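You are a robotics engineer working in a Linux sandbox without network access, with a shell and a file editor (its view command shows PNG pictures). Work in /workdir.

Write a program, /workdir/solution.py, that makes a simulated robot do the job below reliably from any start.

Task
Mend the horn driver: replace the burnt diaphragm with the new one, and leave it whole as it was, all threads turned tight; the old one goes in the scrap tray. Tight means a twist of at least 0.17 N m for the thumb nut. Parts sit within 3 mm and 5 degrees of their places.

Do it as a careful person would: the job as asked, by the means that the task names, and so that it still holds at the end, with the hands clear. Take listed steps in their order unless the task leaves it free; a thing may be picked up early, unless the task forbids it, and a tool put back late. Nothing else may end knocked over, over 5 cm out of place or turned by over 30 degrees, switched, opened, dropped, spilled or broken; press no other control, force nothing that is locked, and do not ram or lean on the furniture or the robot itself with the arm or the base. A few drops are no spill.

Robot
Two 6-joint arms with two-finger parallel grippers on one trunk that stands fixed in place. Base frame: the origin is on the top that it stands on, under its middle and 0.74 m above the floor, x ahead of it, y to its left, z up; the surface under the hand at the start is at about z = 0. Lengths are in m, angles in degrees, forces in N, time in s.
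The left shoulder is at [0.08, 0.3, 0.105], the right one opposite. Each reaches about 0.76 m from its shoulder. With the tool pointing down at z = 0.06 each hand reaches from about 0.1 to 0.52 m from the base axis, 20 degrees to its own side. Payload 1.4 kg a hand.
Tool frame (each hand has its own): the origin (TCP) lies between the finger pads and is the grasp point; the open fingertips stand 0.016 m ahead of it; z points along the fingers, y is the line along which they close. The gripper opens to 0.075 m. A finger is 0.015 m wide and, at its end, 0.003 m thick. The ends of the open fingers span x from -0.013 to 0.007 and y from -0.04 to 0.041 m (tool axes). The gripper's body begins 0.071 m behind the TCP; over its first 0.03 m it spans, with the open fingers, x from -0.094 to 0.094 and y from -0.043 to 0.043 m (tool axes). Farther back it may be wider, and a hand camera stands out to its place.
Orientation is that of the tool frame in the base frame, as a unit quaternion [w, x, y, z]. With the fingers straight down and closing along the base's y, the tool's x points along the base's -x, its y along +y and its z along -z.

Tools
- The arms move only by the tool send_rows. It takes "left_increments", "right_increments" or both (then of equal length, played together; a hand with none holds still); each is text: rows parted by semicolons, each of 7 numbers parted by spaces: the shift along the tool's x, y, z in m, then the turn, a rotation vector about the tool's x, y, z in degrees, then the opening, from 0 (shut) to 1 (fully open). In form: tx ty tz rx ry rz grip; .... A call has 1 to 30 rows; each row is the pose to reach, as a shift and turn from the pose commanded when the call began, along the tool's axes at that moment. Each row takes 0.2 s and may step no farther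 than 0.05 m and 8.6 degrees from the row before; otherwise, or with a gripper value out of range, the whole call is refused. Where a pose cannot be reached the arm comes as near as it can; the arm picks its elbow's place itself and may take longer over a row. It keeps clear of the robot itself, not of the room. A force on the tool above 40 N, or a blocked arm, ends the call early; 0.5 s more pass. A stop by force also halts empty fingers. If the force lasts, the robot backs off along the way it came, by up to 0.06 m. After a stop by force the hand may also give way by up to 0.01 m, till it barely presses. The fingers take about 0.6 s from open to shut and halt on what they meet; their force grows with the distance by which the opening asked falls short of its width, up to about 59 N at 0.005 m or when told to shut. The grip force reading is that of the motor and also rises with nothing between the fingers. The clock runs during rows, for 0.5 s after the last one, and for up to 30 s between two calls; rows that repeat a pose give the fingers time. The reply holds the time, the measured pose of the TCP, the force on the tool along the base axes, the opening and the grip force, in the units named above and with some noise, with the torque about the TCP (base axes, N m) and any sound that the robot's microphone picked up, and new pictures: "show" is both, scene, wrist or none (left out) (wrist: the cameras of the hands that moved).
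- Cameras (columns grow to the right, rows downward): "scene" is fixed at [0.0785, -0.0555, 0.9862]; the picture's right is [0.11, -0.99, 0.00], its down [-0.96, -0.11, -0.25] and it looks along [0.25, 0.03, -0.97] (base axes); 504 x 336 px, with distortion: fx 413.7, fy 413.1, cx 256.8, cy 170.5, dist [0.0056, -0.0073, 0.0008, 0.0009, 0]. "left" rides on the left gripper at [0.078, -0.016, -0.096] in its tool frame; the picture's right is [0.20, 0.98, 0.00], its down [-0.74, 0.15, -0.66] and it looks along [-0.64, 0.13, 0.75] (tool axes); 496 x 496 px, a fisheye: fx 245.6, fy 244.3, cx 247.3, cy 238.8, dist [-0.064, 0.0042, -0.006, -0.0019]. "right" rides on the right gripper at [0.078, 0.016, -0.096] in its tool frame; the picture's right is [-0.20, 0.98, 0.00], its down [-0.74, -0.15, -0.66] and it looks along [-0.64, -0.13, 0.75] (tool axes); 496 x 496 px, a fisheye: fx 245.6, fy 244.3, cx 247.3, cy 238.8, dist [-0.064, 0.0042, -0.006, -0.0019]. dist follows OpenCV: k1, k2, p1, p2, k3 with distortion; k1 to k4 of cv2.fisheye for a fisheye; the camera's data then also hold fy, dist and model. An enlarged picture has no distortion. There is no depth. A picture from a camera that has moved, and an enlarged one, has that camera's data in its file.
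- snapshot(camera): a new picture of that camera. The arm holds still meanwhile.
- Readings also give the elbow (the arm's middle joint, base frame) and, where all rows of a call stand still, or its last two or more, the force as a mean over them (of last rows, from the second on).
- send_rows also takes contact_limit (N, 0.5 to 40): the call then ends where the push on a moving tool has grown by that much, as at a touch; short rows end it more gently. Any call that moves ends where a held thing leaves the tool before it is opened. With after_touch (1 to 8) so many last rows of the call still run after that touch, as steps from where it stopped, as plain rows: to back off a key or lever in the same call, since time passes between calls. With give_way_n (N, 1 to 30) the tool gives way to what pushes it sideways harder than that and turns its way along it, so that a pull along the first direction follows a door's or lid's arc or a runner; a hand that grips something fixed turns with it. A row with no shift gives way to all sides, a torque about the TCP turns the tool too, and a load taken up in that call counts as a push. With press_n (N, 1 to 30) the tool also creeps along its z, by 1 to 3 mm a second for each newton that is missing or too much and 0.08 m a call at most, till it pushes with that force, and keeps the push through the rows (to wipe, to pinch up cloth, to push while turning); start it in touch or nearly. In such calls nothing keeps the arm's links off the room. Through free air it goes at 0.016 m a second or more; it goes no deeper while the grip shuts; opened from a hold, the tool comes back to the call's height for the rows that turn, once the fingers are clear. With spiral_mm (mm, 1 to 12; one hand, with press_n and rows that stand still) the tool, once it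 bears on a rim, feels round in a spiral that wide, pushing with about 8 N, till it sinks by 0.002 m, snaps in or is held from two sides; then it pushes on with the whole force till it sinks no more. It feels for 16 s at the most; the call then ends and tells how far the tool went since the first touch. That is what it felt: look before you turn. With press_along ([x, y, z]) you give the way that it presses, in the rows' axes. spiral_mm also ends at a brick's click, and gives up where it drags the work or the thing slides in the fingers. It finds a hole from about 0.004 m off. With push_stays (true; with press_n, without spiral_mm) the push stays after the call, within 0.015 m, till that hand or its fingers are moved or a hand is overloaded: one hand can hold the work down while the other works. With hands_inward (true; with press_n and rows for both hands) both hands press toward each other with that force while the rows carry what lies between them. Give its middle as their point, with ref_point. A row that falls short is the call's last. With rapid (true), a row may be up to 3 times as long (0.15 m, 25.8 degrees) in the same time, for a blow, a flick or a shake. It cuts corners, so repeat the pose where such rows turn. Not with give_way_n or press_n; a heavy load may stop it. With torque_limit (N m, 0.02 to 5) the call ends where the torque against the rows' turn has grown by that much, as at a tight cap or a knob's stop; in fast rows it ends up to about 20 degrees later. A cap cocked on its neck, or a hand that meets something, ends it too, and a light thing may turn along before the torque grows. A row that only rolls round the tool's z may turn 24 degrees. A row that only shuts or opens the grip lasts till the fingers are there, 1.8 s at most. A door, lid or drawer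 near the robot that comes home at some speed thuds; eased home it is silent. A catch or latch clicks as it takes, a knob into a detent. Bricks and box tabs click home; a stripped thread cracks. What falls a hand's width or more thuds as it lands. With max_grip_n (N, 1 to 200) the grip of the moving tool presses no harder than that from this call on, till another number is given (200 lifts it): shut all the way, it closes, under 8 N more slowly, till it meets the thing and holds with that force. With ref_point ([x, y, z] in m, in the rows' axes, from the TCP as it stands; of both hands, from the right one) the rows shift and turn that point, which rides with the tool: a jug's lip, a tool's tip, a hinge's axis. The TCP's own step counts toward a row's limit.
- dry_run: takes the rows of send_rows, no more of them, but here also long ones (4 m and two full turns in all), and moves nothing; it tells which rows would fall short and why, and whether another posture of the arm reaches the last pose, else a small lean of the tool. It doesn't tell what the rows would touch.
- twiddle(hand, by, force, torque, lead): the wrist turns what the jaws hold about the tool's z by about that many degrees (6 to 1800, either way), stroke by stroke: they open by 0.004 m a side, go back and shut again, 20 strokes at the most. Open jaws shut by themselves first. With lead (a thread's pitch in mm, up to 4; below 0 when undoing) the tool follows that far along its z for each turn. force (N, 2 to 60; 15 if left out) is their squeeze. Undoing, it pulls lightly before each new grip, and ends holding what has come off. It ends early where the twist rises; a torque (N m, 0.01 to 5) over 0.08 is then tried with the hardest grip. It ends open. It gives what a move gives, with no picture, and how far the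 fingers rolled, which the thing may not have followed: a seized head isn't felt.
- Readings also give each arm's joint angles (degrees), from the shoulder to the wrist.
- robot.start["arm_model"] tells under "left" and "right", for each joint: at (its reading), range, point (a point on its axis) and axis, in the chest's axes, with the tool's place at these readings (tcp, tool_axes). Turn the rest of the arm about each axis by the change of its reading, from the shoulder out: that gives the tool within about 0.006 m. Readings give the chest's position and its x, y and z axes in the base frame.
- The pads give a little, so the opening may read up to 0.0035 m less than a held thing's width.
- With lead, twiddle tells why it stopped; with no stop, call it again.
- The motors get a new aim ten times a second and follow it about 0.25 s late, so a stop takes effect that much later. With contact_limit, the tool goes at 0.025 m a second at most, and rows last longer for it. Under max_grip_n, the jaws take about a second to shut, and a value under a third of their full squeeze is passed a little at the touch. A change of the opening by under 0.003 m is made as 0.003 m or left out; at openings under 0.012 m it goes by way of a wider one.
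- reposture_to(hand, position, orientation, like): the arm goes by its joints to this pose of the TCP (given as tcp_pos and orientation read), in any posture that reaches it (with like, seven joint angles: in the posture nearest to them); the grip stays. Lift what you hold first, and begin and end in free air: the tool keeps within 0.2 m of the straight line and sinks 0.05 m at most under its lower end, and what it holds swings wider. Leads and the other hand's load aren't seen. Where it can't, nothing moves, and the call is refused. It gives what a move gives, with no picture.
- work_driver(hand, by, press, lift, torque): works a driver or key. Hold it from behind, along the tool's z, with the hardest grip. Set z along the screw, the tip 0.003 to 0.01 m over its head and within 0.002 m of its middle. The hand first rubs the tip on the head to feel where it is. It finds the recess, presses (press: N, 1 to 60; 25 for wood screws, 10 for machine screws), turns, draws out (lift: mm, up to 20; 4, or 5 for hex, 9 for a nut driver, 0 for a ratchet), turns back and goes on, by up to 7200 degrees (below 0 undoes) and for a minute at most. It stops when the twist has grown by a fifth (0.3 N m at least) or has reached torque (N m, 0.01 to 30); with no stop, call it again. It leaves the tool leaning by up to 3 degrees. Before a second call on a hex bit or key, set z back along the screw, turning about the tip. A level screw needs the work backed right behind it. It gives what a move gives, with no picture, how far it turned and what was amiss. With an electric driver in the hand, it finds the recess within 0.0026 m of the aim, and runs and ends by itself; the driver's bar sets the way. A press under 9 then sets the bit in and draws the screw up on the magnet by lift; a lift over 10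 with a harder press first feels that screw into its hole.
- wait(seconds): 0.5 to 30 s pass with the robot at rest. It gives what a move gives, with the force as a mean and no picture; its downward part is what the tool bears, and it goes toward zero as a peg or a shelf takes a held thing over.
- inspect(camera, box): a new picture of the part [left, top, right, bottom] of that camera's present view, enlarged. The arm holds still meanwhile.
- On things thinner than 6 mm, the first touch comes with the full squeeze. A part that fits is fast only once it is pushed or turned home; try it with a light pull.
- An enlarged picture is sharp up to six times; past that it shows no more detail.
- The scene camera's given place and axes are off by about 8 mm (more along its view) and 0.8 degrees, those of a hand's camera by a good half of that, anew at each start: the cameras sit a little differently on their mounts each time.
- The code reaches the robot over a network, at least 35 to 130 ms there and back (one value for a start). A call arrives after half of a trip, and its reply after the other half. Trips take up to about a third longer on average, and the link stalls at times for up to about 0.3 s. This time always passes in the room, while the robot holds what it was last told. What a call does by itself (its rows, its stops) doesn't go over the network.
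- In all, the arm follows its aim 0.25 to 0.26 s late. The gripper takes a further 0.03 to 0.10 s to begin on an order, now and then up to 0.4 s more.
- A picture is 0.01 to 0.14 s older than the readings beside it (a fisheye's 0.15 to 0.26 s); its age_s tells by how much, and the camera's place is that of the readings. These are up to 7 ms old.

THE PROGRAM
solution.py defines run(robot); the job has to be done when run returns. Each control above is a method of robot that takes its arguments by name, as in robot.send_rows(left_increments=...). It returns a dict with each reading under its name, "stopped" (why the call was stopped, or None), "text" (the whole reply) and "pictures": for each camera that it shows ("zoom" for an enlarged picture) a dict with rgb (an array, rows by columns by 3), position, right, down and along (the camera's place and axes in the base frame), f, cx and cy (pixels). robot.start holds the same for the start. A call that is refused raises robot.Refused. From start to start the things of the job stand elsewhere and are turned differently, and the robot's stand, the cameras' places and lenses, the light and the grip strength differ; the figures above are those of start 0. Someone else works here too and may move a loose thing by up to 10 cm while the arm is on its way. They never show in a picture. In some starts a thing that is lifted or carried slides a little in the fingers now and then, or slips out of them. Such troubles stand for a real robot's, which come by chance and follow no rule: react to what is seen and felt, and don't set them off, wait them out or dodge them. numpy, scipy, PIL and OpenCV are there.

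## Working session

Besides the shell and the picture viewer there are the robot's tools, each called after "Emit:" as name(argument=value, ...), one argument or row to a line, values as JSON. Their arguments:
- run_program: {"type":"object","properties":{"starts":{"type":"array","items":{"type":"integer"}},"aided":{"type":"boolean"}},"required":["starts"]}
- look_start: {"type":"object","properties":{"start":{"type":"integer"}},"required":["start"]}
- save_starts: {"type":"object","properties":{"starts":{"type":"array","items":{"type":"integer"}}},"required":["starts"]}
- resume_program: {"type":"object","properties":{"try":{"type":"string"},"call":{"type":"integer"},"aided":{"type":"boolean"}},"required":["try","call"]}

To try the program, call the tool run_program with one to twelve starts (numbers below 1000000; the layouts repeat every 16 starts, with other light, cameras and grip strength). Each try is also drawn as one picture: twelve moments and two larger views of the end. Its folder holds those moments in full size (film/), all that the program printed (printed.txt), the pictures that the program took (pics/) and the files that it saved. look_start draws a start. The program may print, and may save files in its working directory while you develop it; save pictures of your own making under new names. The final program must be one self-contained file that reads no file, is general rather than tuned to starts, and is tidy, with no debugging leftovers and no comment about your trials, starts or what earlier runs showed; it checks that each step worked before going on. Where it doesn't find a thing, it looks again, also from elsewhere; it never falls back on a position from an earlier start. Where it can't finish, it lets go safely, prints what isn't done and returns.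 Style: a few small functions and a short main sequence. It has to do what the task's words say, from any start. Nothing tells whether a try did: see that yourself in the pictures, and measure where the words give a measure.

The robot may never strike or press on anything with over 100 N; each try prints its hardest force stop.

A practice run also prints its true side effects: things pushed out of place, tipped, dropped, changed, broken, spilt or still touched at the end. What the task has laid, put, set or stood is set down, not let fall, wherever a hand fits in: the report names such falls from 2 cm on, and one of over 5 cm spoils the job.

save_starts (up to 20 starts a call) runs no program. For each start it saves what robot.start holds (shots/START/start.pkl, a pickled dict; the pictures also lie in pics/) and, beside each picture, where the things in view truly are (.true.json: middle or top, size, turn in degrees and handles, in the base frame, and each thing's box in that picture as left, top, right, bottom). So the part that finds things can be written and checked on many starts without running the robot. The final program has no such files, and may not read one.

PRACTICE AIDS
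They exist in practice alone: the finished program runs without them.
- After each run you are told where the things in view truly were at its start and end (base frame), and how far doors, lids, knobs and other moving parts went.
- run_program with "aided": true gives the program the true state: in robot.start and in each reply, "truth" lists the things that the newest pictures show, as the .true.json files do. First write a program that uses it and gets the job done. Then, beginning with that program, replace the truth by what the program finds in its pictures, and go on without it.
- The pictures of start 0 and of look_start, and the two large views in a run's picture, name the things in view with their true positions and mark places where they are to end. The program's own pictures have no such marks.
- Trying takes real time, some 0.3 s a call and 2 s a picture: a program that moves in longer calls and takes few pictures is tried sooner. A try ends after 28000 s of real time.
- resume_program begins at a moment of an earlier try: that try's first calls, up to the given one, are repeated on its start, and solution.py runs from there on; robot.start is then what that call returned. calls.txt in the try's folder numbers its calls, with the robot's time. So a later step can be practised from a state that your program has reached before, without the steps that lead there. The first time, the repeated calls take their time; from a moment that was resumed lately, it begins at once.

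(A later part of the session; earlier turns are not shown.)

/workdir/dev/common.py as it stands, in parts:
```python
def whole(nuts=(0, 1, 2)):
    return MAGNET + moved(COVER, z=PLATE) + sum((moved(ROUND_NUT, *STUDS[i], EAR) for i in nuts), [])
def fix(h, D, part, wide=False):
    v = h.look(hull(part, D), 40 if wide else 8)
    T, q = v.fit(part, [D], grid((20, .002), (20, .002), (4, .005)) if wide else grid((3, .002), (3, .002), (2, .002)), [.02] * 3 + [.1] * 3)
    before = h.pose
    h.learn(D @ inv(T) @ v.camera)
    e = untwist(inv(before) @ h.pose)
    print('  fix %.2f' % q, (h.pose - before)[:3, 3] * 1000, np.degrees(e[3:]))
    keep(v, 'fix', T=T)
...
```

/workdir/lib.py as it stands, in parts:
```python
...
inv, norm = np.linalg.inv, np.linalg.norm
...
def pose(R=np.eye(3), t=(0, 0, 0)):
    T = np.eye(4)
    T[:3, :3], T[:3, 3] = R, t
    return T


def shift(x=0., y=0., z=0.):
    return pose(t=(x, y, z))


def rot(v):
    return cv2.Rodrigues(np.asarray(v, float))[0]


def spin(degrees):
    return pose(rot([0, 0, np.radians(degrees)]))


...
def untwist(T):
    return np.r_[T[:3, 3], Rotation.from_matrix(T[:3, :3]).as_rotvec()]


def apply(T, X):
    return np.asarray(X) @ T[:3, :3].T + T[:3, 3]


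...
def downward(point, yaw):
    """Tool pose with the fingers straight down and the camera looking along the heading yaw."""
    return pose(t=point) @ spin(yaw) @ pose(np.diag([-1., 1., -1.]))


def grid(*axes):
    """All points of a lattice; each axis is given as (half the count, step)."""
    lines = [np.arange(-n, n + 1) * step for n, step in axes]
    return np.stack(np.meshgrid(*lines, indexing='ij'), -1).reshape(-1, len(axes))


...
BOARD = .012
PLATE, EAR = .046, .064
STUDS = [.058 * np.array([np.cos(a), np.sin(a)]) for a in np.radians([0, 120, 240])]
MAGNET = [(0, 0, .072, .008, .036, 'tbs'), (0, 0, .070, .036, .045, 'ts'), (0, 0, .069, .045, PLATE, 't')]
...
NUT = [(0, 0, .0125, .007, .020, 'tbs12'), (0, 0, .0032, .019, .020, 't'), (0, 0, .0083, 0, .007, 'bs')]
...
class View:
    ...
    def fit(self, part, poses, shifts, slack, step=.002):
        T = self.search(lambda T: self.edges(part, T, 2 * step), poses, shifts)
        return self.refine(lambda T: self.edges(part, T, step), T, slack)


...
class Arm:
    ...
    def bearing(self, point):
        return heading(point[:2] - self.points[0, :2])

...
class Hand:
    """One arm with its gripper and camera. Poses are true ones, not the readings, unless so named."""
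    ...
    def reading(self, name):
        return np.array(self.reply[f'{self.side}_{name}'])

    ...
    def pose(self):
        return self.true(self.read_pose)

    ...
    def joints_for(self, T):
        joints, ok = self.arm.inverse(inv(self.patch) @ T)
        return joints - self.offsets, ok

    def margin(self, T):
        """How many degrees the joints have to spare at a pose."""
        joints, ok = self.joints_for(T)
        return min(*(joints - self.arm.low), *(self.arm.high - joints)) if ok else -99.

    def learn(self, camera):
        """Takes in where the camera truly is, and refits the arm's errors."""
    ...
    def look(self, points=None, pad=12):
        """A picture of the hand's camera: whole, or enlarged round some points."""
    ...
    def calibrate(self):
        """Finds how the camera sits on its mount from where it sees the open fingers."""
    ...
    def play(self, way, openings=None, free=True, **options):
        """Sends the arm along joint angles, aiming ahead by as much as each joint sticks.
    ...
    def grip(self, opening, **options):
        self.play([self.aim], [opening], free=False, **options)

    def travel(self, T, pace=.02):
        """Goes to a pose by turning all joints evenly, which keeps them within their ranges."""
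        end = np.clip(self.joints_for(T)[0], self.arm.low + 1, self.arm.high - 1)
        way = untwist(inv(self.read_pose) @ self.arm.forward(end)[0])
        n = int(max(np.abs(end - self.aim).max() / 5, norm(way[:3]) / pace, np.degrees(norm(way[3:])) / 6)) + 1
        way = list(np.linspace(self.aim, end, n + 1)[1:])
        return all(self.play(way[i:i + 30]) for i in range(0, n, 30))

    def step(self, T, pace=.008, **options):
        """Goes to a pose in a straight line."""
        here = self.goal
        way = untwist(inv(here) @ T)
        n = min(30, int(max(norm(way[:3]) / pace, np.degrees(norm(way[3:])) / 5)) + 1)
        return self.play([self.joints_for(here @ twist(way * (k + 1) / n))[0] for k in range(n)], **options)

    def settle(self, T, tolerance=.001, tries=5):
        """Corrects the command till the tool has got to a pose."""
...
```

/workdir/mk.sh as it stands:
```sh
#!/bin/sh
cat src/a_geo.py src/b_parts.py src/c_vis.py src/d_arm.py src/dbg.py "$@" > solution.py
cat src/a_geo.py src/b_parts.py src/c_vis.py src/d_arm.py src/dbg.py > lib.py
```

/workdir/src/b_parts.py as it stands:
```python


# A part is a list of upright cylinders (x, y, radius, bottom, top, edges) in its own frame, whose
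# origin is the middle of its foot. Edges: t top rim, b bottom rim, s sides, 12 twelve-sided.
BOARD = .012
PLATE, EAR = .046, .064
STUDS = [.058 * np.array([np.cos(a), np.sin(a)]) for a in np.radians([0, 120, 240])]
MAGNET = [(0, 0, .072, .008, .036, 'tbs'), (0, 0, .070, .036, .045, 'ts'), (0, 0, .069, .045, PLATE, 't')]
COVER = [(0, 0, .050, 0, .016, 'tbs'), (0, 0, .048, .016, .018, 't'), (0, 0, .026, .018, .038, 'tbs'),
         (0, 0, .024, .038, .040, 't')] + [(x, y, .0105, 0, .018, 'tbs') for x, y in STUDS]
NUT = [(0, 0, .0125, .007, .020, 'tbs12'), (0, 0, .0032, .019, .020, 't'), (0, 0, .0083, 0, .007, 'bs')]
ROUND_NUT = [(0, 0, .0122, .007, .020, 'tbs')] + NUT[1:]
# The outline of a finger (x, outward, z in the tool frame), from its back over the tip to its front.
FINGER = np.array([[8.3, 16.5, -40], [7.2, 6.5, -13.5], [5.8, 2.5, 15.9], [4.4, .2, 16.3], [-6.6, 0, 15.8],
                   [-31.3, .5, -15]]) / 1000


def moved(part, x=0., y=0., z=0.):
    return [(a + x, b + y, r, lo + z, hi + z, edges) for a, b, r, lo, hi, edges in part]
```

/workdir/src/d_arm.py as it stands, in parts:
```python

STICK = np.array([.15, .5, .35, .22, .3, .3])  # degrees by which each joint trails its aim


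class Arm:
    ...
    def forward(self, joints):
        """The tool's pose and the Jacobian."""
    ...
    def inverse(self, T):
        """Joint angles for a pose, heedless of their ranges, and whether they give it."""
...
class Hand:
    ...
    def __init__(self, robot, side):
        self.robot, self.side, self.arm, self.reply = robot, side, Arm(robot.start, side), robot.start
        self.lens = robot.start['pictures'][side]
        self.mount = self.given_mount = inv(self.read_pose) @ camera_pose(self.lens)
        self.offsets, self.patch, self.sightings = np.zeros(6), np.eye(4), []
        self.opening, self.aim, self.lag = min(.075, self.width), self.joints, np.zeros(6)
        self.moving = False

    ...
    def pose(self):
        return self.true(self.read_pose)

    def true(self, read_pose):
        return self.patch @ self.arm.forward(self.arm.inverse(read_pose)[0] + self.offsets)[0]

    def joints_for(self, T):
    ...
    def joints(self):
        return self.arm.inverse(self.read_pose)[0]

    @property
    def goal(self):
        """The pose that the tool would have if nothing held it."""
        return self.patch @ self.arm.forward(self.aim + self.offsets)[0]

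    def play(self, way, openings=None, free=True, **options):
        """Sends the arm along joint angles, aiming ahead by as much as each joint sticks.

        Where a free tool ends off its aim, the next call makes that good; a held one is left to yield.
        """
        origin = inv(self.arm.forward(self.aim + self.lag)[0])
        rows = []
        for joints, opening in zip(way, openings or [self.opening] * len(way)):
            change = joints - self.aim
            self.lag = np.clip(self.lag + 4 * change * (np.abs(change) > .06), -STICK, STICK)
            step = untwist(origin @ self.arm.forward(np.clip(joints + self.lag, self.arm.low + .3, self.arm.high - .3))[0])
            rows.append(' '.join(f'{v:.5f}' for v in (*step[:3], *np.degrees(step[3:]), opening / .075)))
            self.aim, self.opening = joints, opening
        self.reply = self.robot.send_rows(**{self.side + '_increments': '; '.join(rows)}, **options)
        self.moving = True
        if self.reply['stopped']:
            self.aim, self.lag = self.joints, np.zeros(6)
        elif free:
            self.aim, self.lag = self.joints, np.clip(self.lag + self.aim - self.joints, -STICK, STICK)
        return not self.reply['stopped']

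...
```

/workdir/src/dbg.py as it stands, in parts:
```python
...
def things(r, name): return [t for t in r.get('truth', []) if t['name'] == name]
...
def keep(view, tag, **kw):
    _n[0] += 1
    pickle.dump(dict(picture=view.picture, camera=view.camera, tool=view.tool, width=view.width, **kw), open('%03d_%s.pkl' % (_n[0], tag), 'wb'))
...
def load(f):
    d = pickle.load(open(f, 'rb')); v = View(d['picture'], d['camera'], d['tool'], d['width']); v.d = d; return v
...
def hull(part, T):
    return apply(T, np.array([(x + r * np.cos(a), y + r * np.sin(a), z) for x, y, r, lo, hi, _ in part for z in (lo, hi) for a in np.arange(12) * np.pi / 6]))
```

```bash
cd /workdir; cat >> src/dbg.py <<'E'

class Counted:
    def __init__(self, robot, n=0): self.robot, self.n, self.start, self.Refused = robot, n, robot.start, robot.Refused
    def __getattr__(self, name):
        def call(**kw):
            self.n += 1
            return getattr(self.robot, name)(**kw)
        return call
def _plain(o, seen):
    if isinstance(o, (Counted,)): return '@robot'
    if isinstance(o, dict): return {k: _plain(v, seen) for k, v in o.items()}
    if isinstance(o, (list, tuple)): return type(o)(_plain(v, seen) for v in o)
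    if type(o).__name__ in ('Bench', 'Hand', 'Arm', 'Thing', 'View'):
        if id(o) in seen: return {'@ref': id(o)}
        seen.add(id(o)); return {'@cls': type(o).__name__, '@id': id(o), 'd': _plain(o.__dict__, seen)}
    return o
def _live(o, robot, made):
    if isinstance(o, str) and o == '@robot': return robot
    if isinstance(o, dict):
        if '@ref' in o: return made[o['@ref']]
        if '@cls' in o:
            x = made[o['@id']] = object.__new__(globals()[o['@cls']]); x.__dict__.update(_live(o['d'], robot, made)); return x
        return {k: _live(v, robot, made) for k, v in o.items()}
    if isinstance(o, (list, tuple)): return type(o)(_live(v, robot, made) for v in o)
    return o
def checkpoint(bench, tag):
    pickle.dump((bench.robot.n, _plain(bench, set())), open('cp_%s.pkl' % tag, 'wb'))
    print('== CP', tag, 'call', bench.robot.n, 't%.0f' % max(h.reply['time_s'] for h in bench.hands))
def restore(robot, run, tag):
    n, d = pickle.load(open('/workdir/runs/%s/cp_%s.pkl' % (run, tag), 'rb'))
    return _live(d, Counted(robot, n), {})
E
cat > dev/e12.py <<'E'

PADS = .010
def grasp(point, yaw, lean):
    return downward(point, yaw) @ pose(rot([0, -np.radians(lean), 0])) @ shift(z=-PADS)
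def raised(T, z): return shift(z=z) @ T
class Bench: pass
def rel(h, s, tag):
    print(tag, h.side[0], 't%.0f' % h.reply['time_s'], (apply(h.pose, [0, 0, PADS]) - s) * 1000, 'F', h.reading('wrist_force'), 'Tz %.2f' % h.reading('wrist_torque')[2], 'w%.1f' % (h.width * 1000), h.reading('grasp_force'), h.reply['stopped'] or '')
def lower(h, T, s):
    h.step(raised(T, .006)); h.settle(raised(T, .006))
    zs = [h.pose[2, 3]]
    for k in range(10):
        h.step(raised(h.goal, -.002), free=False); zs.append(h.pose[2, 3]); rel(h, s, '  dn')
        if len(zs) > 2 and zs[-3] - zs[-1] < .001: break
def unscrew(b, i, nuts, park):
    D = b.D; s = apply(D, [*STUDS[i], EAR + .012])
    h = min(b.hands, key=lambda h: norm(s[:2] - h.arm.points[0, :2]))
    mid = h.arm.bearing(s)
    lean = next(l for l in range(0, 28, 4) if h.margin(grasp(s + [0, 0, .032], mid, l)) > 3)
    A = next(a for a in range(105, 20, -5) if min(h.margin(grasp(s + [0, 0, z], mid + k * a, lean)) for k in (-1, 1) for z in (0, .008)) > 2)
    print('nut', i, h.side, lean, A)
    def arc(a, c, z0, z1, per=22):
        n = int(abs(c - a) / per) + 1
        return [h.joints_for(grasp(s + [0, 0, z], mid + y, lean))[0] for y, z in zip(np.linspace(a, c, n + 1)[1:], np.linspace(z0, z1, n + 1)[1:])]
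    h.grip(.038)
    G = grasp(s, mid, lean)
    h.travel(raised(G, .04)); fix(h, D, whole(nuts)); h.settle(raised(G, .028)); fix(h, D, whole(nuts))
    h.step(G); h.settle(G); rel(h, s, 'at')
    z, at, turned = 0, 0, 0
    while turned < 7.6 * 360:
        way = [h.aim] + arc(at, -A, z, z); h.play(way, [.036] * len(way), rapid=True)
        turned += 2 * A; z1 = min(.007, turned / 360000)
        way = [h.aim] + arc(-A, A, z, z1); h.play(way, [.018] * len(way), free=False, rapid=True); z, at = z1, A; rel(h, s, 'fw')
    way = [h.aim] + arc(at, 0, z, z); h.play(way, [.036] * len(way), rapid=True)
    fix(h, D, whole([k for k in nuts if k != i]))
    h.settle(raised(G, .0062)); h.grip(.018); rel(h, s, 'grip')
    h.step(raised(h.goal, .008), free=False); rel(h, s, 'pull')
    h.step(raised(G, .032)); rel(h, s, 'up')
    p = np.array([*park, BOARD + .012]); P = grasp(p, h.arm.bearing(p), lean)
    h.travel(raised(P, .095)); h.step(raised(P, .02)); lower(h, P, p)
    h.aim = h.joints; h.grip(.036); h.step(raised(P, .035))
    keep(h.look(hull(NUT, shift(*park, BOARD)), 40), 'parked')
    h.step(raised(P, .11))
    h.travel(h.home)
def run(robot):
    b = Bench(); b.robot = robot = Counted(robot)
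    t = things(robot.start, 'horn driver magnet')[0]
    b.D = D = shift(*t['centre'][:2], BOARD) @ spin(t['yaw'] + 90)
    b.hands = [Hand(robot, s) for s in ('left', 'right')]
    c = D[:3, 3]
    for h in b.hands:
        h.home = downward([.28, h.arm.points[0, 1], .16], 0); h.travel(h.home)
    for h in b.hands:
        a = h.arm.bearing(c)
        h.travel(downward([*(c[:2] - .11 * np.array([np.cos(np.radians(a)), np.sin(np.radians(a))])), .155], a))
        print('cal', h.calibrate()); fix(h, D, whole(), True); fix(h, D, whole())
        h.travel(h.home)
    checkpoint(b, 'seen')
    unscrew(b, 0, (0, 1, 2), (.23, -.13)); unscrew(b, 2, (1, 2), (.23, -.19)); unscrew(b, 1, (1,), (.36, .14))
    checkpoint(b, 'nuts')
    h = b.hands[0]; s = apply(D, [0, 0, PLATE + .027]); mid = h.arm.bearing(s)
    lean = next(l for l in range(0, 28, 4) if h.margin(grasp(s + [0, 0, .05], mid, l)) > 3)
    G = grasp(s, mid, lean); h.grip(.072)
    h.travel(raised(G, .045)); fix(h, D, whole(())); h.settle(raised(G, .03)); fix(h, D, whole(()))
    h.step(G); h.settle(G); rel(h, s, 'at'); h.grip(.046); rel(h, s, 'grip')
    for k in range(10): h.step(raised(h.goal, .005), free=False); rel(h, s, 'lift')
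    keep(h.look(), 'cover'); checkpoint(b, 'lifted')
    p = np.array([.27, .20, BOARD + .027]); P = grasp(p, h.arm.bearing(p), lean)
    h.travel(raised(P, .09)); h.step(raised(P, .02)); lower(h, P, p)
    h.aim = h.joints; h.grip(.072); h.step(raised(P, .04)); keep(h.look(), 'cover'); h.step(raised(P, .1))
    checkpoint(b, 'open')
    for dy in (-70, 0, 70):
        for back, z in ((.04, .125), (.0, .105)):
            a = np.radians(mid + dy)
            h.travel(grasp([c[0] - back * np.cos(a), c[1] - back * np.sin(a), z], mid + dy, 4))
            keep(h.look(hull(MAGNET, D), 8), 'all'); keep(h.look(hull([(0, 0, .034, PLATE, PLATE + .02, '')], D), 8), 'old')
    h.travel(h.home)
    checkpoint(b, 'end')
E
./mk.sh dev/common.py dev/e12.py
```

```text
(no output)
```

Emit:
run_program(
  starts=[0],
  aided=true,
)

```text
start 0: the program crashed; ended at 245 s after 125 calls; force stops 0; side effects: hd nut2 is still touched; hd cover is still touched; picture: runs/017_start0/film.png
truly, at the start (base frame, m): horn driver magnet middle [0.3, 0.004, 0.05], turned -85.0 degrees; new diaphragm middle [0.147, 0.128, 0.023], turned 25.0 degrees; back cover middle [0.309, 0.005, 0.078], turned -85.0 degrees; thumb nut middle [0.358, 0.009, 0.086], turned -85.0 degrees; thumb nut middle [0.267, 0.052, 0.086], turned -85.0 degrees; thumb nut middle [0.276, -0.048, 0.086], turned -85.0 degrees; scrap top [0.33, -0.245, 0.016], turned -90.0 degrees; orange band t-shirt middle [0.394, 0.395, 0.039], its own corners (two of the hem, then the upper outer ends) [[0.396, 0.325, 0.001], [0.362, 0.404, 0.002], [0.491, 0.406, 0.001], [0.324, 0.337, 0.001]], the middle of its top edge [0.452, 0.468, 0.009], 17% lying open; scrap tray middle [0.33, -0.245, 0.025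], turned -90.0 degrees; yellow patch lead middle [0.391, -0.395, 0.003]; yellow patch plug middle [0.257, -0.381, 0.007], turned -101.0 degrees; green patch lead middle [0.391, -0.46, 0.003]; yellow patch plug middle [0.257, -0.409, 0.007], turned -167.0 degrees; green patch plug middle [0.257, -0.446, 0.007], turned -127.0 degrees; green patch plug middle [0.257, -0.474, 0.007], turned -100.0 degrees; horn driver leaflet middle [0.599, -0.14, 0.133], turned -101.0 degrees
truly, at the end (base frame, m): horn driver magnet middle [0.308, 0.008, 0.05], turned -78.0 degrees; new diaphragm middle [0.147, 0.128, 0.023], turned 25.0 degrees; back cover middle [0.317, 0.01, 0.078], turned -78.0 degrees; thumb nut middle [0.245, -0.088, 0.024], turned -64.0 degrees; thumb nut middle [0.27, 0.052, 0.086], turned -78.0 degrees; thumb nut middle [0.29, -0.047, 0.092], turned -170.0 degrees; scrap top [0.33, -0.245, 0.016], turned -90.0 degrees; driver board middle [0.27, -0.01, 0.006], turned -90.0 degrees; orange band t-shirt middle [0.394, 0.395, 0.039], its own corners (two of the hem, then the upper outer ends) [[0.396, 0.325, 0.001], [0.362, 0.404, 0.002], [0.491, 0.406, 0.001], [0.324, 0.337, 0.001]], the middle of its top edge [0.451, 0.468, 0.009], 17% lying open; scrap tray middle [0.33, -0.245, 0.025], turned -90.0 degrees; red patch lead middle [0.05, 0.445, 0.003]; horn driver leaflet middle [0.599, -0.14, 0.133], turned -101.0 degrees; yellow patch plug middle [0.257, -0.381, 0.007], turned -101.0 degrees; yellow patch plug middle [0.257, -0.409, 0.007], turned -167.0 degrees; yellow patch lead middle [0.391, -0.395, 0.003]; red patch plug middle [-0.083, 0.431, 0.007], turned -100.0 degrees
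 0.4 -0.9 -0.1] Tz 0.00 w23.7 57.6 
nut 2 right 0 105
  fix 0.54 [-6.74 -5.57 -1.3 ] [ 0.13 -0.13 -0.62]
  fix 0.52 [-0.8   0.43  0.05] [0.03 0.1  0.26]
at r t166 [ 0.06 -0.04 -0.96] F [0.3 1.1 0.1] Tz -0.04 w38.0 0.1 
fw r t172 [10.19 -4.24  2.94] F [4.2 0.3 2. ] Tz -0.02 w22.3 56.6 
fw r t178 [ 9.87 -4.14  2.3 ] F [2.6 0.4 1.1] Tz -0.04 w23.7 56.7 
fw r t184 [ 7.9  -3.03  2.48] F [3.8 1.  2. ] Tz -0.04 w22.3 51.5 
fw r t190 [ 8.11 -3.1   2.29] F [3.8 1.4 1.1] Tz -0.10 w23.5 56.4 
fw r t196 [ 9.66 -3.95  4.43] F [4.8 2.1 0.9] Tz -0.06 w22.3 53.1 
fw r t202 [ 7.79 -3.12  3.89] F [3.4 0.7 1.1] Tz -0.04 w23.5 57.2 
fw r t208 [ 9.97 -4.37  5.85] F [3.2 0.9 1.4] Tz -0.04 w22.3 55.6 
fw r t214 [ 7.35 -2.83  4.86] F [4.7 1.3 0.6] Tz -0.08 w23.5 56.9 
fw r t220 [ 9.54 -4.3   6.72] F [ 2.1 -1.1 -0.7] Tz -0.07 w22.3 52.1 
fw r t226 [ 7.66 -3.38  6.57] F [ 2.3 -0.6  0. ] Tz -0.06 w23.5 56.9 
fw r t232 [ 8.93 -3.59  7.78] F [3.  0.6 0.7] Tz -0.03 w22.3 57.0 
fw r t238 [ 8.28 -3.49  7.3 ] F [3.9 0.8 1.5] Tz -0.04 w23.5 57.7 
fw r t245 [ 5.36 13.6   6.6 ] F [-0.5  0.2  1. ] Tz -0.07 w18.5 0.2 stopped in row 9 (right hand): the held thing left the tool; the commanded pose is now the measured one
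Traceback (most recent call last):
  File "solution.py", line 572, in run
    unscrew(b, 0, (0, 1, 2), (.23, -.13)); unscrew(b, 2, (1, 2), (.23, -.19)); unscrew(b, 1, (1,), (.36, .14))
                                           ~~~~~~~^^^^^^^^^^^^^^^^^^^^^^^^^^^
  File "solution.py", line 544, in unscrew
    way = [h.aim] + arc(at, -A, z, z); h.play(way, [.036] * len(way), rapid=True)
                                       ~~~~~~^^^^^^^^^^^^^^^^^^^^^^^^^^^^^^^^^^^^
  File "solution.py", line 395, in play
    self.reply = self.robot.send_rows(**{self.side + '_increments': '; '.join(rows)}, **options)
                 ~~~~~~~~~~~~~~~~~~~~^^^^^^^^^^^^^^^^^^^^^^^^^^^^^^^^^^^^^^^^^^^^^^^^^^^^^^^^^^^
  File "solution.py", line 462, in call
    return getattr(self.robot, name)(**kw)
           ~~~~~~~~~~~~~~~~~~~~~~~~~^^^^^^
Refused: row 2 steps farther than a row can; nothing moved
```

```bash
cd /workdir; head -42 runs/017_start0/printed.txt | cut -c1-200
```

```text
cal 0.9663098454475403
  fix 0.74 [ 6.02 19.89  0.9 ] [ 0.17  6.03 -1.75]
  fix 0.70 [-0.03 -0.18 -0.25] [ 0.01 -0.05 -0.01]
cal 0.9821428656578064
  fix 0.72 [-4.91 10.05 -0.94] [ 1.72 -2.96  0.29]
  fix 0.69 [ 0.07  0.1  -0.29] [ 0.04 -0.02  0.03]
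== CP seen call 14 t20
nut 0 left 4 105
  fix 0.84 [-3.53 -2.87  2.44] [ 0.21 -0.21  0.08]
  fix 0.80 [-1.73 -1.01 -0.37] [0.14 0.48 0.25]
at l t33 [-0.61  0.36  0.13] F [ 3.  -2.2  0.3] Tz 0.02 w38.0 0.1 
fw l t38 [-4.56 -0.77  1.65] F [ 1.7 -3.1  1.2] Tz -0.06 w22.5 56.3 
fw l t44 [-3.83  0.29  0.77] F [ 1.  -2.6  1.1] Tz -0.03 w23.7 57.4 
fw l t50 [-4.3   0.23  1.21] F [ 0.4 -1.   0.4] Tz -0.04 w23.3 56.8 
fw l t57 [-4.89  0.1   1.58] F [-1.1  1.4  0.5] Tz -0.08 w22.5 56.5 
fw l t63 [-3.71  0.86  2.21] F [-0.4 -0.1 -0.1] Tz -0.09 w23.7 57.8 
fw l t68 [-3.27  1.23  2.92] F [ 2.8 -2.8  0.7] Tz -0.06 w23.3 55.6 
fw l t75 [-3.79 -0.21  3.92] F [ 1.  -2.2 -0.3] Tz -0.02 w22.5 53.9 
fw l t81 [-3.94  0.17  3.99] F [-0.7 -2.  -0.7] Tz -0.08 w23.7 57.5 
fw l t87 [-3.74  0.76  5.39] F [-0.6 -0.5 -0.1] Tz -0.06 w23.5 57.6 
fw l t93 [-3.48  0.97  4.28] F [ 0.7 -1.1 -1.6] Tz -0.05 w22.5 58.3 
fw l t99 [-3.55  0.14  6.76] F [ 1.3 -2.   1.1] Tz -0.02 w23.5 56.9 
fw l t105 [-3.17  1.06  6.39] F [-0.1 -0.7  0. ] Tz 0.00 w23.5 57.7 
fw l t112 [-2.96  0.75  7.97] F [ 0.6 -0.2 -0.4] Tz -0.02 w22.5 57.2 
fw l t118 [-3.48  0.33  8.14] F [ 1.6 -2.7  1. ] Tz 0.00 w22.5 51.7 
  fix 0.75 [2.09 1.25 0.86] [-0.16 -0.03 -0.37]
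grip l t127 [ 1.53 -0.44  8.47] F [ 2.1 -1.7  0.7] Tz 0.02 w23.7 58.0 
pull l t128 [ 0.94 -0.87 16.46] F [-0.8  1.4 -0.5] Tz 0.02 w23.7 57.6 
up l t129 [ 1.17 -0.22 33.23] F [-1.8  2.2 -2.2] Tz -0.01 w23.7 57.7 
  dn l t140 [-10.29  23.88   5.16] F [-0.5  1.4 -1.3] Tz 0.05 w23.7 58.2 
  dn l t141 [-9.99 23.17  4.88] F [ 0.  -0.2 -0.8] Tz -0.01 w23.7 57.8 
  dn l t142 [-9.8  23.37  5.09] F [ 0.4 -0.9 -0.1] Tz 0.00 w23.7 57.6 
nut 2 right 0 105
  fix 0.54 [-6.74 -5.57 -1.3 ] [ 0.13 -0.13 -0.62]
  fix 0.52 [-0.8   0.43  0.05] [0.03 0.1  0.26]
at r t166 [ 0.06 -0.04 -0.96] F [0.3 1.1 0.1] Tz -0.04 w38.0 0.1 
fw r t172 [10.19 -4.24  2.94] F [4.2 0.3 2. ] Tz -0.02 w22.3 56.6 
fw r t178 [ 9.87 -4.14  2.3 ] F [2.6 0.4 1.1] Tz -0.04 w23.7 56.7 
fw r t184 [ 7.9  -3.03  2.48] F [3.8 1.  2. ] Tz -0.04 w22.3 51.5 
fw r t190 [ 8.11 -3.1   2.29] F [3.8 1.4 1.1] Tz -0.10 w23.5 56.4 
fw r t196 [ 9.66 -3.95  4.43] F [4.8 2.1 0.9] Tz -0.06 w22.3 53.1 
fw r t202 [ 7.79 -3.12  3.89] F [3.4 0.7 1.1] Tz -0.04 w23.5 57.2 
```

View /workdir/runs/017_start0/film.png

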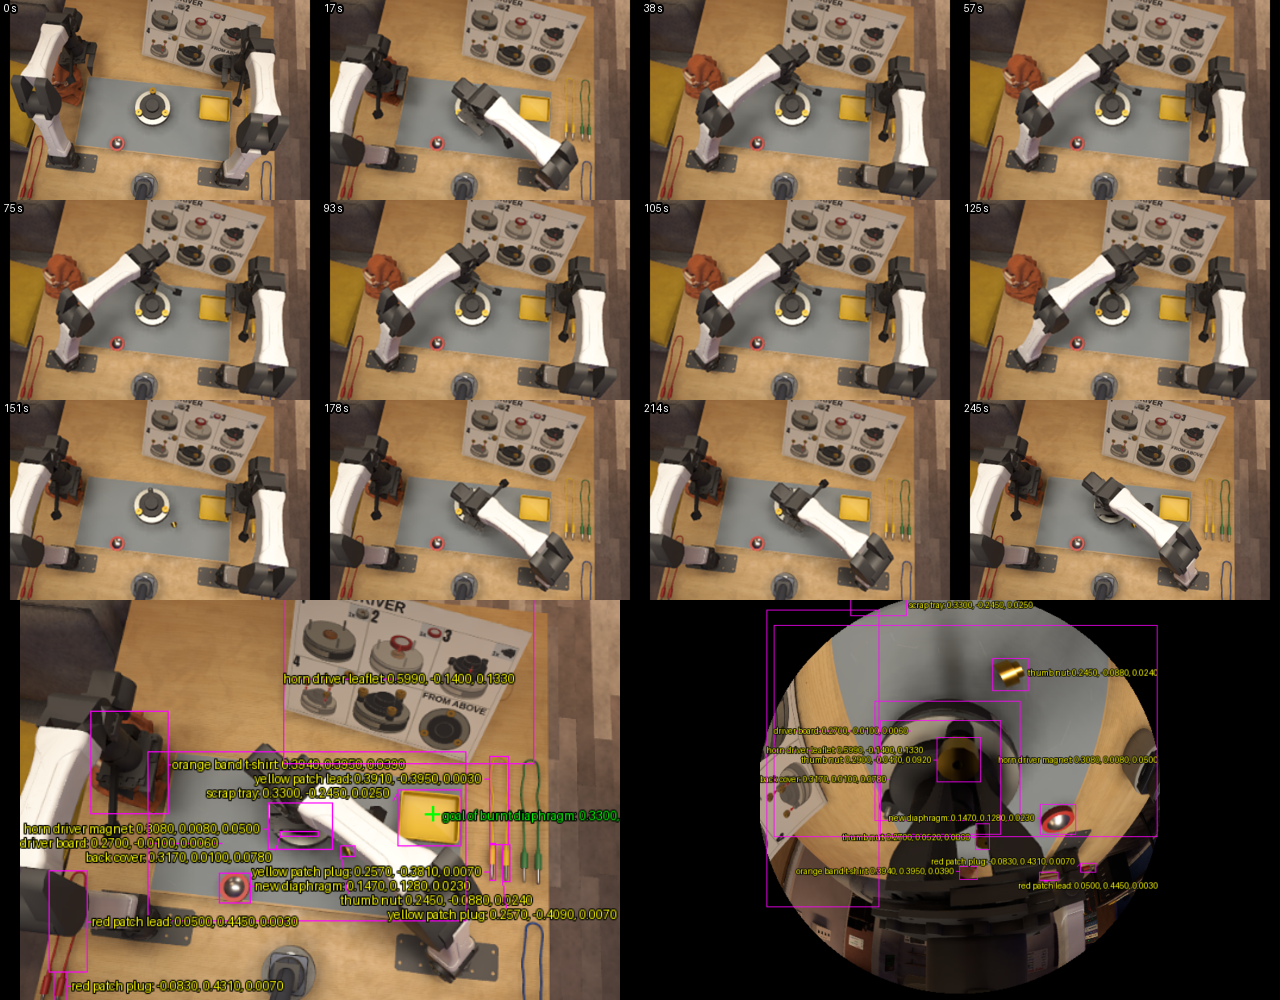

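```bash
cd /workdir; cat > dev/e13.py <<'E'

def run(robot):
    t = things(robot.start, 'horn driver magnet')[0]
    D = shift(*t['centre'][:2], BOARD) @ spin(t['yaw'] + 90)
    hands = [Hand(robot, s) for s in ('left', 'right')]
    c = D[:3, 3]
    for h in hands:
        h.home = downward([.28, h.arm.points[0, 1], .16], 0); h.travel(h.home)
    for h in hands:
        a = h.arm.bearing(c)
        h.travel(downward([*(c[:2] - .11 * np.array([np.cos(np.radians(a)), np.sin(np.radians(a))])), .155], a))
        h.calibrate()
        for wide in (1, 0):
            v = h.look(hull(whole(), D), 40 if wide else 8)
            T, q = v.fit(whole(), [D], grid((20, .002), (20, .002), (4, .005)) if wide else grid((3, .002), (3, .002), (2, .002)), [.02] * 3 + [.1] * 3)
            h.learn(D @ inv(T) @ v.camera)
        q0 = h.aim.copy()
        def dev():
            v = h.look(hull(whole(), D), 8)
            T, q = v.fit(whole(), [D], grid((3, .002), (3, .002), (2, .002)), [.02] * 3 + [.1] * 3)
            return h.joints_for(D @ inv(T) @ v.tool)[0] - h.joints, h.joints - q0
        for j in range(6):
            out = []
            for sign in (1, -1):
                e = np.eye(6)[j] * sign
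                h.play([q0 + e * 1.5, q0 + e * 3, q0 + e * 3, q0 + e * 2, q0 + e, q0]); out.append(dev())
            print(h.side, j, 'link-motor diff', out[0][0] - out[1][0], 'motor', out[0][1][j].round(2), out[1][1][j].round(2))
        h.travel(h.home)
E
./mk.sh dev/common.py dev/e13.py
```

```text
(no output)
```

Emit:
run_program(
  starts=[0,5],
  aided=true,
)

```text
start 0: the program ran to its end; ended at 91 s after 86 calls; force stops 0; side effects: none; picture: runs/018_start0/film.png
truly, at the start (base frame, m): horn driver magnet middle [0.3, 0.004, 0.05], turned -85.0 degrees; new diaphragm middle [0.147, 0.128, 0.023], turned 25.0 degrees; back cover middle [0.309, 0.005, 0.078], turned -85.0 degrees; thumb nut middle [0.358, 0.009, 0.086], turned -85.0 degrees; thumb nut middle [0.267, 0.052, 0.086], turned -85.0 degrees; thumb nut middle [0.276, -0.048, 0.086], turned -85.0 degrees; scrap top [0.33, -0.245, 0.016], turned -90.0 degrees; orange band t-shirt middle [0.394, 0.395, 0.039], its own corners (two of the hem, then the upper outer ends) [[0.396, 0.325, 0.001], [0.362, 0.404, 0.002], [0.491, 0.406, 0.001], [0.324, 0.337, 0.001]], the middle of its top edge [0.452, 0.468, 0.009], 17% lying open; scrap tray middle [0.33, -0.245, 0.025], turned -90.0 degrees; yellow patch lead middle [0.391, -0.395, 0.003]; yellow patch plug middle [0.257, -0.381, 0.007], turned -101.0 degrees; green patch lead middle [0.391, -0.46, 0.003]; yellow patch plug middle [0.257, -0.409, 0.007], turned -167.0 degrees; green patch plug middle [0.257, -0.446, 0.007], turned -127.0 degrees; green patch plug middle [0.257, -0.474, 0.007], turned -100.0 degrees; horn driver leaflet middle [0.599, -0.14, 0.133], turned -101.0 degrees
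truly, at the end (base frame, m): horn driver magnet middle [0.3, 0.004, 0.05], turned -85.0 degrees; new diaphragm middle [0.147, 0.128, 0.023], turned 25.0 degrees; back cover middle [0.309, 0.005, 0.078], turned -85.0 degrees; thumb nut middle [0.358, 0.009, 0.086], turned -85.0 degrees; thumb nut middle [0.267, 0.052, 0.086], turned -85.0 degrees; thumb nut middle [0.276, -0.048, 0.086], turned -85.0 degrees; scrap top [0.33, -0.245, 0.016], turned -90.0 degrees; scrap tray middle [0.33, -0.245, 0.025], turned -90.0 degrees; yellow patch plug middle [0.257, -0.381, 0.007], turned -101.0 degrees; yellow patch plug middle [0.257, -0.409, 0.007], turned -167.0 degrees; orange band t-shirt middle [0.394, 0.395, 0.039], its own corners (two of the hem, then the upper outer ends) [[0.396, 0.325, 0.001], [0.362, 0.404, 0.002], [0.491, 0.406, 0.001], [0.324, 0.337, 0.001]], the middle of its top edge [0.451, 0.468, 0.009], 17% lying open; green patch plug middle [0.257, -0.446, 0.007], turned -127.0 degrees; yellow patch lead middle [0.391, -0.395, 0.003]; green patch plug middle [0.257, -0.474, 0.007], turned -100.0 degrees; green patch lead middle [0.391, -0.46, 0.003]; red patch lead middle [0.05, 0.445, 0.003]
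left 0 link-motor diff [ 0.35 -0.   -0.11  0.03  0.01  0.04] motor 0.17 0.11
left 1 link-motor diff [ 0.19  0.01  0.16 -0.12  0.07  0.07] motor -0.02 0.22
left 2 link-motor diff [ 0.04 -0.11  0.19 -0.22 -0.01  0.05] motor -0.12 0.41
left 3 link-motor diff [ 0.15  0.07 -0.16  0.23  0.14  0.2 ] motor -0.1 -0.02
left 4 link-motor diff [-0.02 -0.01  0.05 -0.11  0.24 -0.02] motor 0.11 -0.16
left 5 link-motor diff [-0.28  0.05  0.04  0.05 -0.17  0.06] motor 0.12 -0.3
right 0 link-motor diff [ 0.26 -0.04 -0.01  0.01 -0.08 -0.04] motor 0.18 0.09
right 1 link-motor diff [-0.08  0.12 -0.15  0.18  0.02  0.03] motor -0.13 0.0
right 2 link-motor diff [-0.15 -0.01  0.02  0.03 -0.05 -0.13] motor 0.27 -0.13
right 3 link-motor diff [-0.22  0.08 -0.14  0.12 -0.04 -0.03] motor 0.01 0.09
right 4 link-motor diff [-0.1  -0.02 -0.1   0.11  0.13  0.06] motor 0.05 -0.21
right 5 link-motor diff [ 0.07  0.1  -0.1   0.11  0.01 -0.04] motor 0.28 -0.33

start 5: the program ran to its end; ended at 93 s after 86 calls; force stops 0; side effects: none; picture: runs/018_start5/film.png
truly, at the start (base frame, m): horn driver magnet middle [0.227, -0.053, 0.05], turned -79.0 degrees; new diaphragm middle [0.114, 0.085, 0.021], turned 94.0 degrees; back cover middle [0.237, -0.051, 0.078], turned -79.0 degrees; thumb nut middle [0.284, -0.042, 0.086], turned -79.0 degrees; thumb nut middle [0.19, -0.009, 0.086], turned -79.0 degrees; thumb nut middle [0.208, -0.107, 0.086], turned -79.0 degrees; scrap top [0.33, -0.245, 0.016], turned -90.0 degrees; orange band t-shirt middle [0.394, 0.395, 0.04], its own corners (two of the hem, then the upper outer ends) [[0.396, 0.325, 0.002], [0.362, 0.404, 0.002], [0.491, 0.406, 0.001], [0.324, 0.337, 0.001]], the middle of its top edge [0.451, 0.468, 0.009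], 16% lying open; scrap tray middle [0.33, -0.245, 0.025], turned -90.0 degrees; yellow patch lead middle [0.391, -0.395, 0.003]; yellow patch plug middle [0.257, -0.381, 0.007], turned -101.0 degrees; green patch lead middle [0.391, -0.46, 0.003]; yellow patch plug middle [0.257, -0.409, 0.007], turned -167.0 degrees; horn driver leaflet middle [0.557, -0.13, 0.133], turned -95.0 degrees; green patch plug middle [0.257, -0.446, 0.007], turned -127.0 degrees; green patch plug middle [0.257, -0.474, 0.007], turned -100.0 degrees
truly, at the end (base frame, m): horn driver magnet middle [0.227, -0.053, 0.05], turned -79.0 degrees; new diaphragm middle [0.114, 0.085, 0.021], turned 94.0 degrees; back cover middle [0.237, -0.051, 0.078], turned -79.0 degrees; thumb nut middle [0.284, -0.042, 0.086], turned -79.0 degrees; thumb nut middle [0.19, -0.009, 0.086], turned -79.0 degrees; thumb nut middle [0.208, -0.107, 0.086], turned -79.0 degrees; scrap top [0.33, -0.245, 0.016], turned -90.0 degrees; scrap tray middle [0.33, -0.245, 0.025], turned -90.0 degrees; yellow patch plug middle [0.257, -0.381, 0.007], turned -101.0 degrees; yellow patch plug middle [0.257, -0.409, 0.007], turned -167.0 degrees; orange band t-shirt middle [0.394, 0.395, 0.04], its own corners (two of the hem, then the upper outer ends) [[0.396, 0.325, 0.001], [0.362, 0.404, 0.002], [0.491, 0.406, 0.001], [0.324, 0.337, 0.001]], the middle of its top edge [0.451, 0.467, 0.009], 16% lying open; green patch plug middle [0.257, -0.446, 0.007], turned -127.0 degrees; yellow patch lead middle [0.391, -0.395, 0.003]; green patch plug middle [0.257, -0.474, 0.007], turned -100.0 degrees; green patch lead middle [0.391, -0.46, 0.003]; blue patch lead middle [0.05, -0.465, 0.003]
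left 0 link-motor diff [ 0.34 -0.02 -0.02  0.01  0.02  0.03] motor 0.34 -0.16
left 1 link-motor diff [ 0.04 -0.02  0.08 -0.13  0.    0.03] motor 0.06 -0.16
left 2 link-motor diff [-0.16 -0.05 -0.03  0.08  0.01 -0.08] motor -0.08 -0.07
left 3 link-motor diff [-0.05 -0.16  0.07  0.02 -0.   -0.03] motor 0.26 -0.36
left 4 link-motor diff [ 0.06 -0.06  0.04 -0.04  0.25  0.14] motor -0.28 0.01
left 5 link-motor diff [-0.14  0.06 -0.05  0.01 -0.09 -0.09] motor 0.17 -0.19
right 0 link-motor diff [ 0.4   0.01 -0.04  0.03  0.09  0.03] motor 0.15 0.13
right 1 link-motor diff [ 0.03  0.03  0.07 -0.05 -0.02 -0.11] motor -0.4 -0.02
right 2 link-motor diff [ 0.06 -0.04  0.02 -0.11  0.06 -0.  ] motor 0.2 -0.29
right 3 link-motor diff [-0.01  0.05 -0.09  0.12 -0.04  0.02] motor -0.01 -0.1
right 4 link-motor diff [-0.11  0.03  0.05 -0.11  0.2   0.11] motor -0.01 -0.26
right 5 link-motor diff [ 0.01  0.    0.05 -0.11  0.04  0.18] motor 0.03 0.21
```

```bash
cd /workdir; python3 - <<'E'
s=open('src/d_arm.py').read()
s=s.replace("""trails its aim
""","""trails its aim
PLAY = np.array([.17, 0, 0, 0, .1, 0])  # degrees by which a link trails its motor, where no weight bears on it
""")
s=s.replace("""        self.offsets, self.patch, self.sightings = np.zeros(6), np.eye(4), []
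""","""        self.offsets, self.patch, self.sightings, self.give = np.zeros(6), np.eye(4), [], np.zeros(6)
""")
s=s.replace("""        return self.true(self.read_pose)

    def true(self, read_pose):
        return self.patch @ self.arm.forward(self.arm.inverse(read_pose)[0] + self.offsets)[0]
""","""        return self.pose_at(self.joints)

    def pose_at(self, joints):
        return self.patch @ self.arm.forward(joints + self.offsets)[0]
""")
s=s.replace("return self.arm.inverse(self.read_pose)[0]\n","return self.arm.inverse(self.read_pose)[0] - self.give\n")
s=s.replace("return self.patch @ self.arm.forward(self.aim + self.offsets)[0]","return self.pose_at(self.aim)")
s=s.replace("origin = inv(self.arm.forward(self.aim + self.lag)[0])","origin = inv(self.arm.forward(self.aim + self.lag + self.give)[0])")
s=s.replace("""            change = joints - self.aim
            self.lag = np.clip(self.lag + 4 * change * (np.abs(change) > .06), -STICK, STICK)
            step = untwist(origin @ self.arm.forward(np.clip(joints + self.lag, self.arm.low + .3, self.arm.high - .3))[0])
""","""            lead = 4 * (joints - self.aim) * (np.abs(joints - self.aim) > .06)
            self.lag, self.give = np.clip(self.lag + lead, -STICK, STICK), np.clip(self.give + lead, -PLAY, PLAY)
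            command = np.clip(joints + self.lag + self.give, self.arm.low + .3, self.arm.high - .3)
            step = untwist(origin @ self.arm.forward(command)[0])
""")
open('src/d_arm.py','w').write(s)
s=open('dev/e12.py').read()
s=s.replace("unscrew(b, 0, (0, 1, 2), (.23, -.13)); unscrew(b, 2, (1, 2), (.23, -.19)); unscrew(b, 1, (1,), (.36, .14))","unscrew(b, 0, (0, 1, 2), (.36, .12)); unscrew(b, 2, (1, 2), (.35, -.12)); unscrew(b, 1, (1,), (.29, .15))")
s=s.replace("h = b.hands[0]; s = apply(D, [0, 0, PLATE + .027])","h = b.hands[1]; s = apply(D, [0, 0, PLATE + .027])").replace("p = np.array([.27, .20, BOARD + .027])","p = np.array([.205, -.16, BOARD + .027])")
s=s.replace("    h.travel(raised(P, .095)); h.step","    print('margin', h.margin(raised(P, .095)))\n    h.travel(raised(P, .095)); h.step")
s=s.replace("""    checkpoint(b, 'end')""","""    checkpoint(b, 'end')
    h = b.hands[0]; p = np.array([.147, .128, BOARD])
    for yaw in (-120, -60, 0):
        for back, z in ((.04, .08), (.0, .06)):
            a = np.radians(yaw)
            h.travel(grasp([p[0] - back * np.cos(a), p[1] - back * np.sin(a), z], yaw, 0))
            keep(h.look(hull([(0, 0, .036, 0, .02, '')], shift(*p)), 12), 'new')
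    h.travel(h.home)""")
open('dev/e12.py','w').write(s)
E
./mk.sh dev/common.py dev/e12.py
```

```text
(no output)
```

Emit:
run_program(
  starts=[0],
  aided=true,
)

```text
start 0: the program ran to its end; ended at 496 s after 297 calls; force stops 0; side effects: none; picture: runs/019_start0/film.png
truly, at the start (base frame, m): horn driver magnet middle [0.3, 0.004, 0.05], turned -85.0 degrees; new diaphragm middle [0.147, 0.128, 0.023], turned 25.0 degrees; back cover middle [0.309, 0.005, 0.078], turned -85.0 degrees; thumb nut middle [0.358, 0.009, 0.086], turned -85.0 degrees; thumb nut middle [0.267, 0.052, 0.086], turned -85.0 degrees; thumb nut middle [0.276, -0.048, 0.086], turned -85.0 degrees; scrap top [0.33, -0.245, 0.016], turned -90.0 degrees; orange band t-shirt middle [0.394, 0.395, 0.039], its own corners (two of the hem, then the upper outer ends) [[0.396, 0.325, 0.001], [0.362, 0.404, 0.002], [0.491, 0.406, 0.001], [0.324, 0.337, 0.001]], the middle of its top edge [0.452, 0.468, 0.009], 17% lying open; scrap tray middle [0.33, -0.245, 0.025], turned -90.0 degrees; yellow patch lead middle [0.391, -0.395, 0.003]; yellow patch plug middle [0.257, -0.381, 0.007], turned -101.0 degrees; green patch lead middle [0.391, -0.46, 0.003]; yellow patch plug middle [0.257, -0.409, 0.007], turned -167.0 degrees; green patch plug middle [0.257, -0.446, 0.007], turned -127.0 degrees; green patch plug middle [0.257, -0.474, 0.007], turned -100.0 degrees; horn driver leaflet middle [0.599, -0.14, 0.133], turned -101.0 degrees
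truly, at the end (base frame, m): horn driver magnet middle [0.3, 0.004, 0.05], turned -85.0 degrees; new diaphragm middle [0.147, 0.128, 0.023], turned 25.0 degrees; back cover middle [0.214, -0.162, 0.032], turned -92.0 degrees; thumb nut middle [0.366, 0.117, 0.022], turned -7.0 degrees; thumb nut middle [0.294, 0.147, 0.022], turned -9.0 degrees; thumb nut middle [0.351, -0.122, 0.022], turned -35.0 degrees; burnt diaphragm middle [0.3, 0.004, 0.069], turned -85.0 degrees; scrap top [0.33, -0.245, 0.016], turned -90.0 degrees; scrap tray middle [0.33, -0.245, 0.025], turned -90.0 degrees; yellow patch plug middle [0.257, -0.381, 0.007], turned -101.0 degrees; yellow patch plug middle [0.257, -0.409, 0.007], turned -167.0 degrees; orange band t-shirt middle [0.394, 0.395, 0.039], its own corners (two of the hem, then the upper outer ends) [[0.396, 0.325, 0.001], [0.362, 0.404, 0.002], [0.491, 0.406, 0.001], [0.324, 0.337, 0.001]], the middle of its top edge [0.451, 0.468, 0.009], 17% lying open; green patch plug middle [0.257, -0.446, 0.007], turned -127.0 degrees; yellow patch lead middle [0.391, -0.395, 0.003]; green patch plug middle [0.257, -0.474, 0.007], turned -100.0 degrees; green patch lead middle [0.391, -0.46, 0.003]
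[ 0.8 -1.6 -0.3] Tz -0.04 w22.5 57.3 
fw l t355 [-2.24  1.77  5.08] F [ 1.1 -0.4  0.6] Tz -0.03 w23.7 58.2 
fw l t362 [-3.22  0.56  6.68] F [ 0.  -2.3  0.4] Tz -0.01 w23.5 57.9 
fw l t368 [-3.29  0.59  5.95] F [ 1.2 -0.7  0.6] Tz 0.01 w22.3 57.7 
fw l t374 [-2.1   1.89  5.81] F [0.4 0.1 0.1] Tz 0.01 w23.5 58.0 
  fix 0.53 [ 2.02  0.54 -0.02] [ 0.62 -0.55  0.44]
grip l t380 [0.93 0.18 5.71] F [0.2 0.1 1.2] Tz 0.03 w22.3 57.0 
pull l t380 [ 1.14  0.11 12.91] F [-0.9  2.4 -0.9] Tz 0.02 w22.3 58.1 
up l t382 [ 1.5  -0.12 29.59] F [-0.9  1.  -1.7] Tz 0.01 w22.3 57.2 
margin 15.713532021951849
  dn l t390 [ 1.9  -1.08  4.62] F [ 0.2  0.  -0.2] Tz -0.01 w22.3 57.3 
  dn l t391 [ 1.   -0.51  2.35] F [ 0.4 -0.5 -0.5] Tz -0.06 w22.3 56.7 
  dn l t392 [ 1.92 -1.    0.35] F [ 0.2 -0.9  0.1] Tz 0.02 w22.3 57.8 
  dn l t392 [ 1.25 -0.76 -1.62] F [ 0.6 -1.4 -0.1] Tz 0.02 w22.3 57.6 
  dn l t393 [ 1.62 -0.59 -2.02] F [ 0.5 -0.8  4.5] Tz 0.01 w22.3 57.3 
  dn l t394 [ 1.71 -0.68 -2.22] F [-0.2  0.2  5.8] Tz 0.01 w22.3 57.0 
== CP nuts call 209 t402
  fix 0.69 [ 0.5   2.14 -0.88] [0.34 0.82 0.01]
  fix 0.64 [ 0.66 -0.93  0.02] [-0.02  0.03  0.09]
at r t416 [ 0.96 -0.32  0.44] F [1.3 1.5 1. ] Tz -0.01 w72.5 0.2 
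grip r t418 [ 0.54 -0.11  0.11] F [0.9 0.6 1. ] Tz -0.04 w50.4 48.0 
lift r t418 [ 0.81 -0.05  0.86] F [ 0.7  1.4 -2.1] Tz 0.02 w50.4 47.8 
lift r t419 [ 0.59 -0.68  3.73] F [ 0.2  0.3 -3.2] Tz 0.01 w50.4 48.0 
lift r t420 [ 0.16 -0.07  8.93] F [-0.5 -1.3 -3.7] Tz 0.01 w50.4 47.3 
lift r t421 [ 0.34  0.03 15.02] F [-0.5 -2.1 -2.8] Tz 0.03 w50.4 47.4 
lift r t422 [ 0.41 -0.4  20.19] F [-2.1 -1.8 -4. ] Tz -0.02 w50.4 47.6 
lift r t422 [ 0.41  0.35 25.73] F [ 0.6  1.  -1.5] Tz 0.05 w50.4 47.5 
lift r t423 [-0.12 -0.69 30.29] F [-2.3 -3.  -3.8] Tz 0.01 w50.4 47.6 
lift r t424 [ 0.86  0.3  35.88] F [-0.7 -1.1 -4.8] Tz 0.02 w50.4 47.3 
lift r t425 [ 0.55 -0.1  40.28] F [-0.5 -2.3 -3.8] Tz -0.02 w50.4 47.5 
lift r t425 [ 0.33 -0.1  45.67] F [-0.7 -1.4 -3.7] Tz 0.00 w50.4 47.5 
== CP lifted call 236 t426
  dn r t436 [-0.25  0.4   5.88] F [-0.5  0.4 -2.6] Tz -0.02 w50.4 47.5 
  dn r t437 [-0.23 -0.23  3.38] F [-0.9 -0.5 -1.9] Tz -0.04 w50.4 47.7 
  dn r t437 [-0.22 -0.02  0.98] F [-0.2 -0.2 -2.3] Tz 0.00 w50.4 47.6 
  dn r t438 [-0.   -0.55 -0.42] F [-1.3  1.1  0.9] Tz 0.00 w50.4 47.9 
  dn r t439 [-0.11 -0.34 -0.52] F [-0.9  1.   3.5] Tz -0.03 w50.4 48.1 
  dn r t440 [-0.11 -0.34 -0.52] F [-1.4  0.1  4.6] Tz -0.07 w50.4 47.6 
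== CP open call 253 t446
== CP end call 278 t472
```

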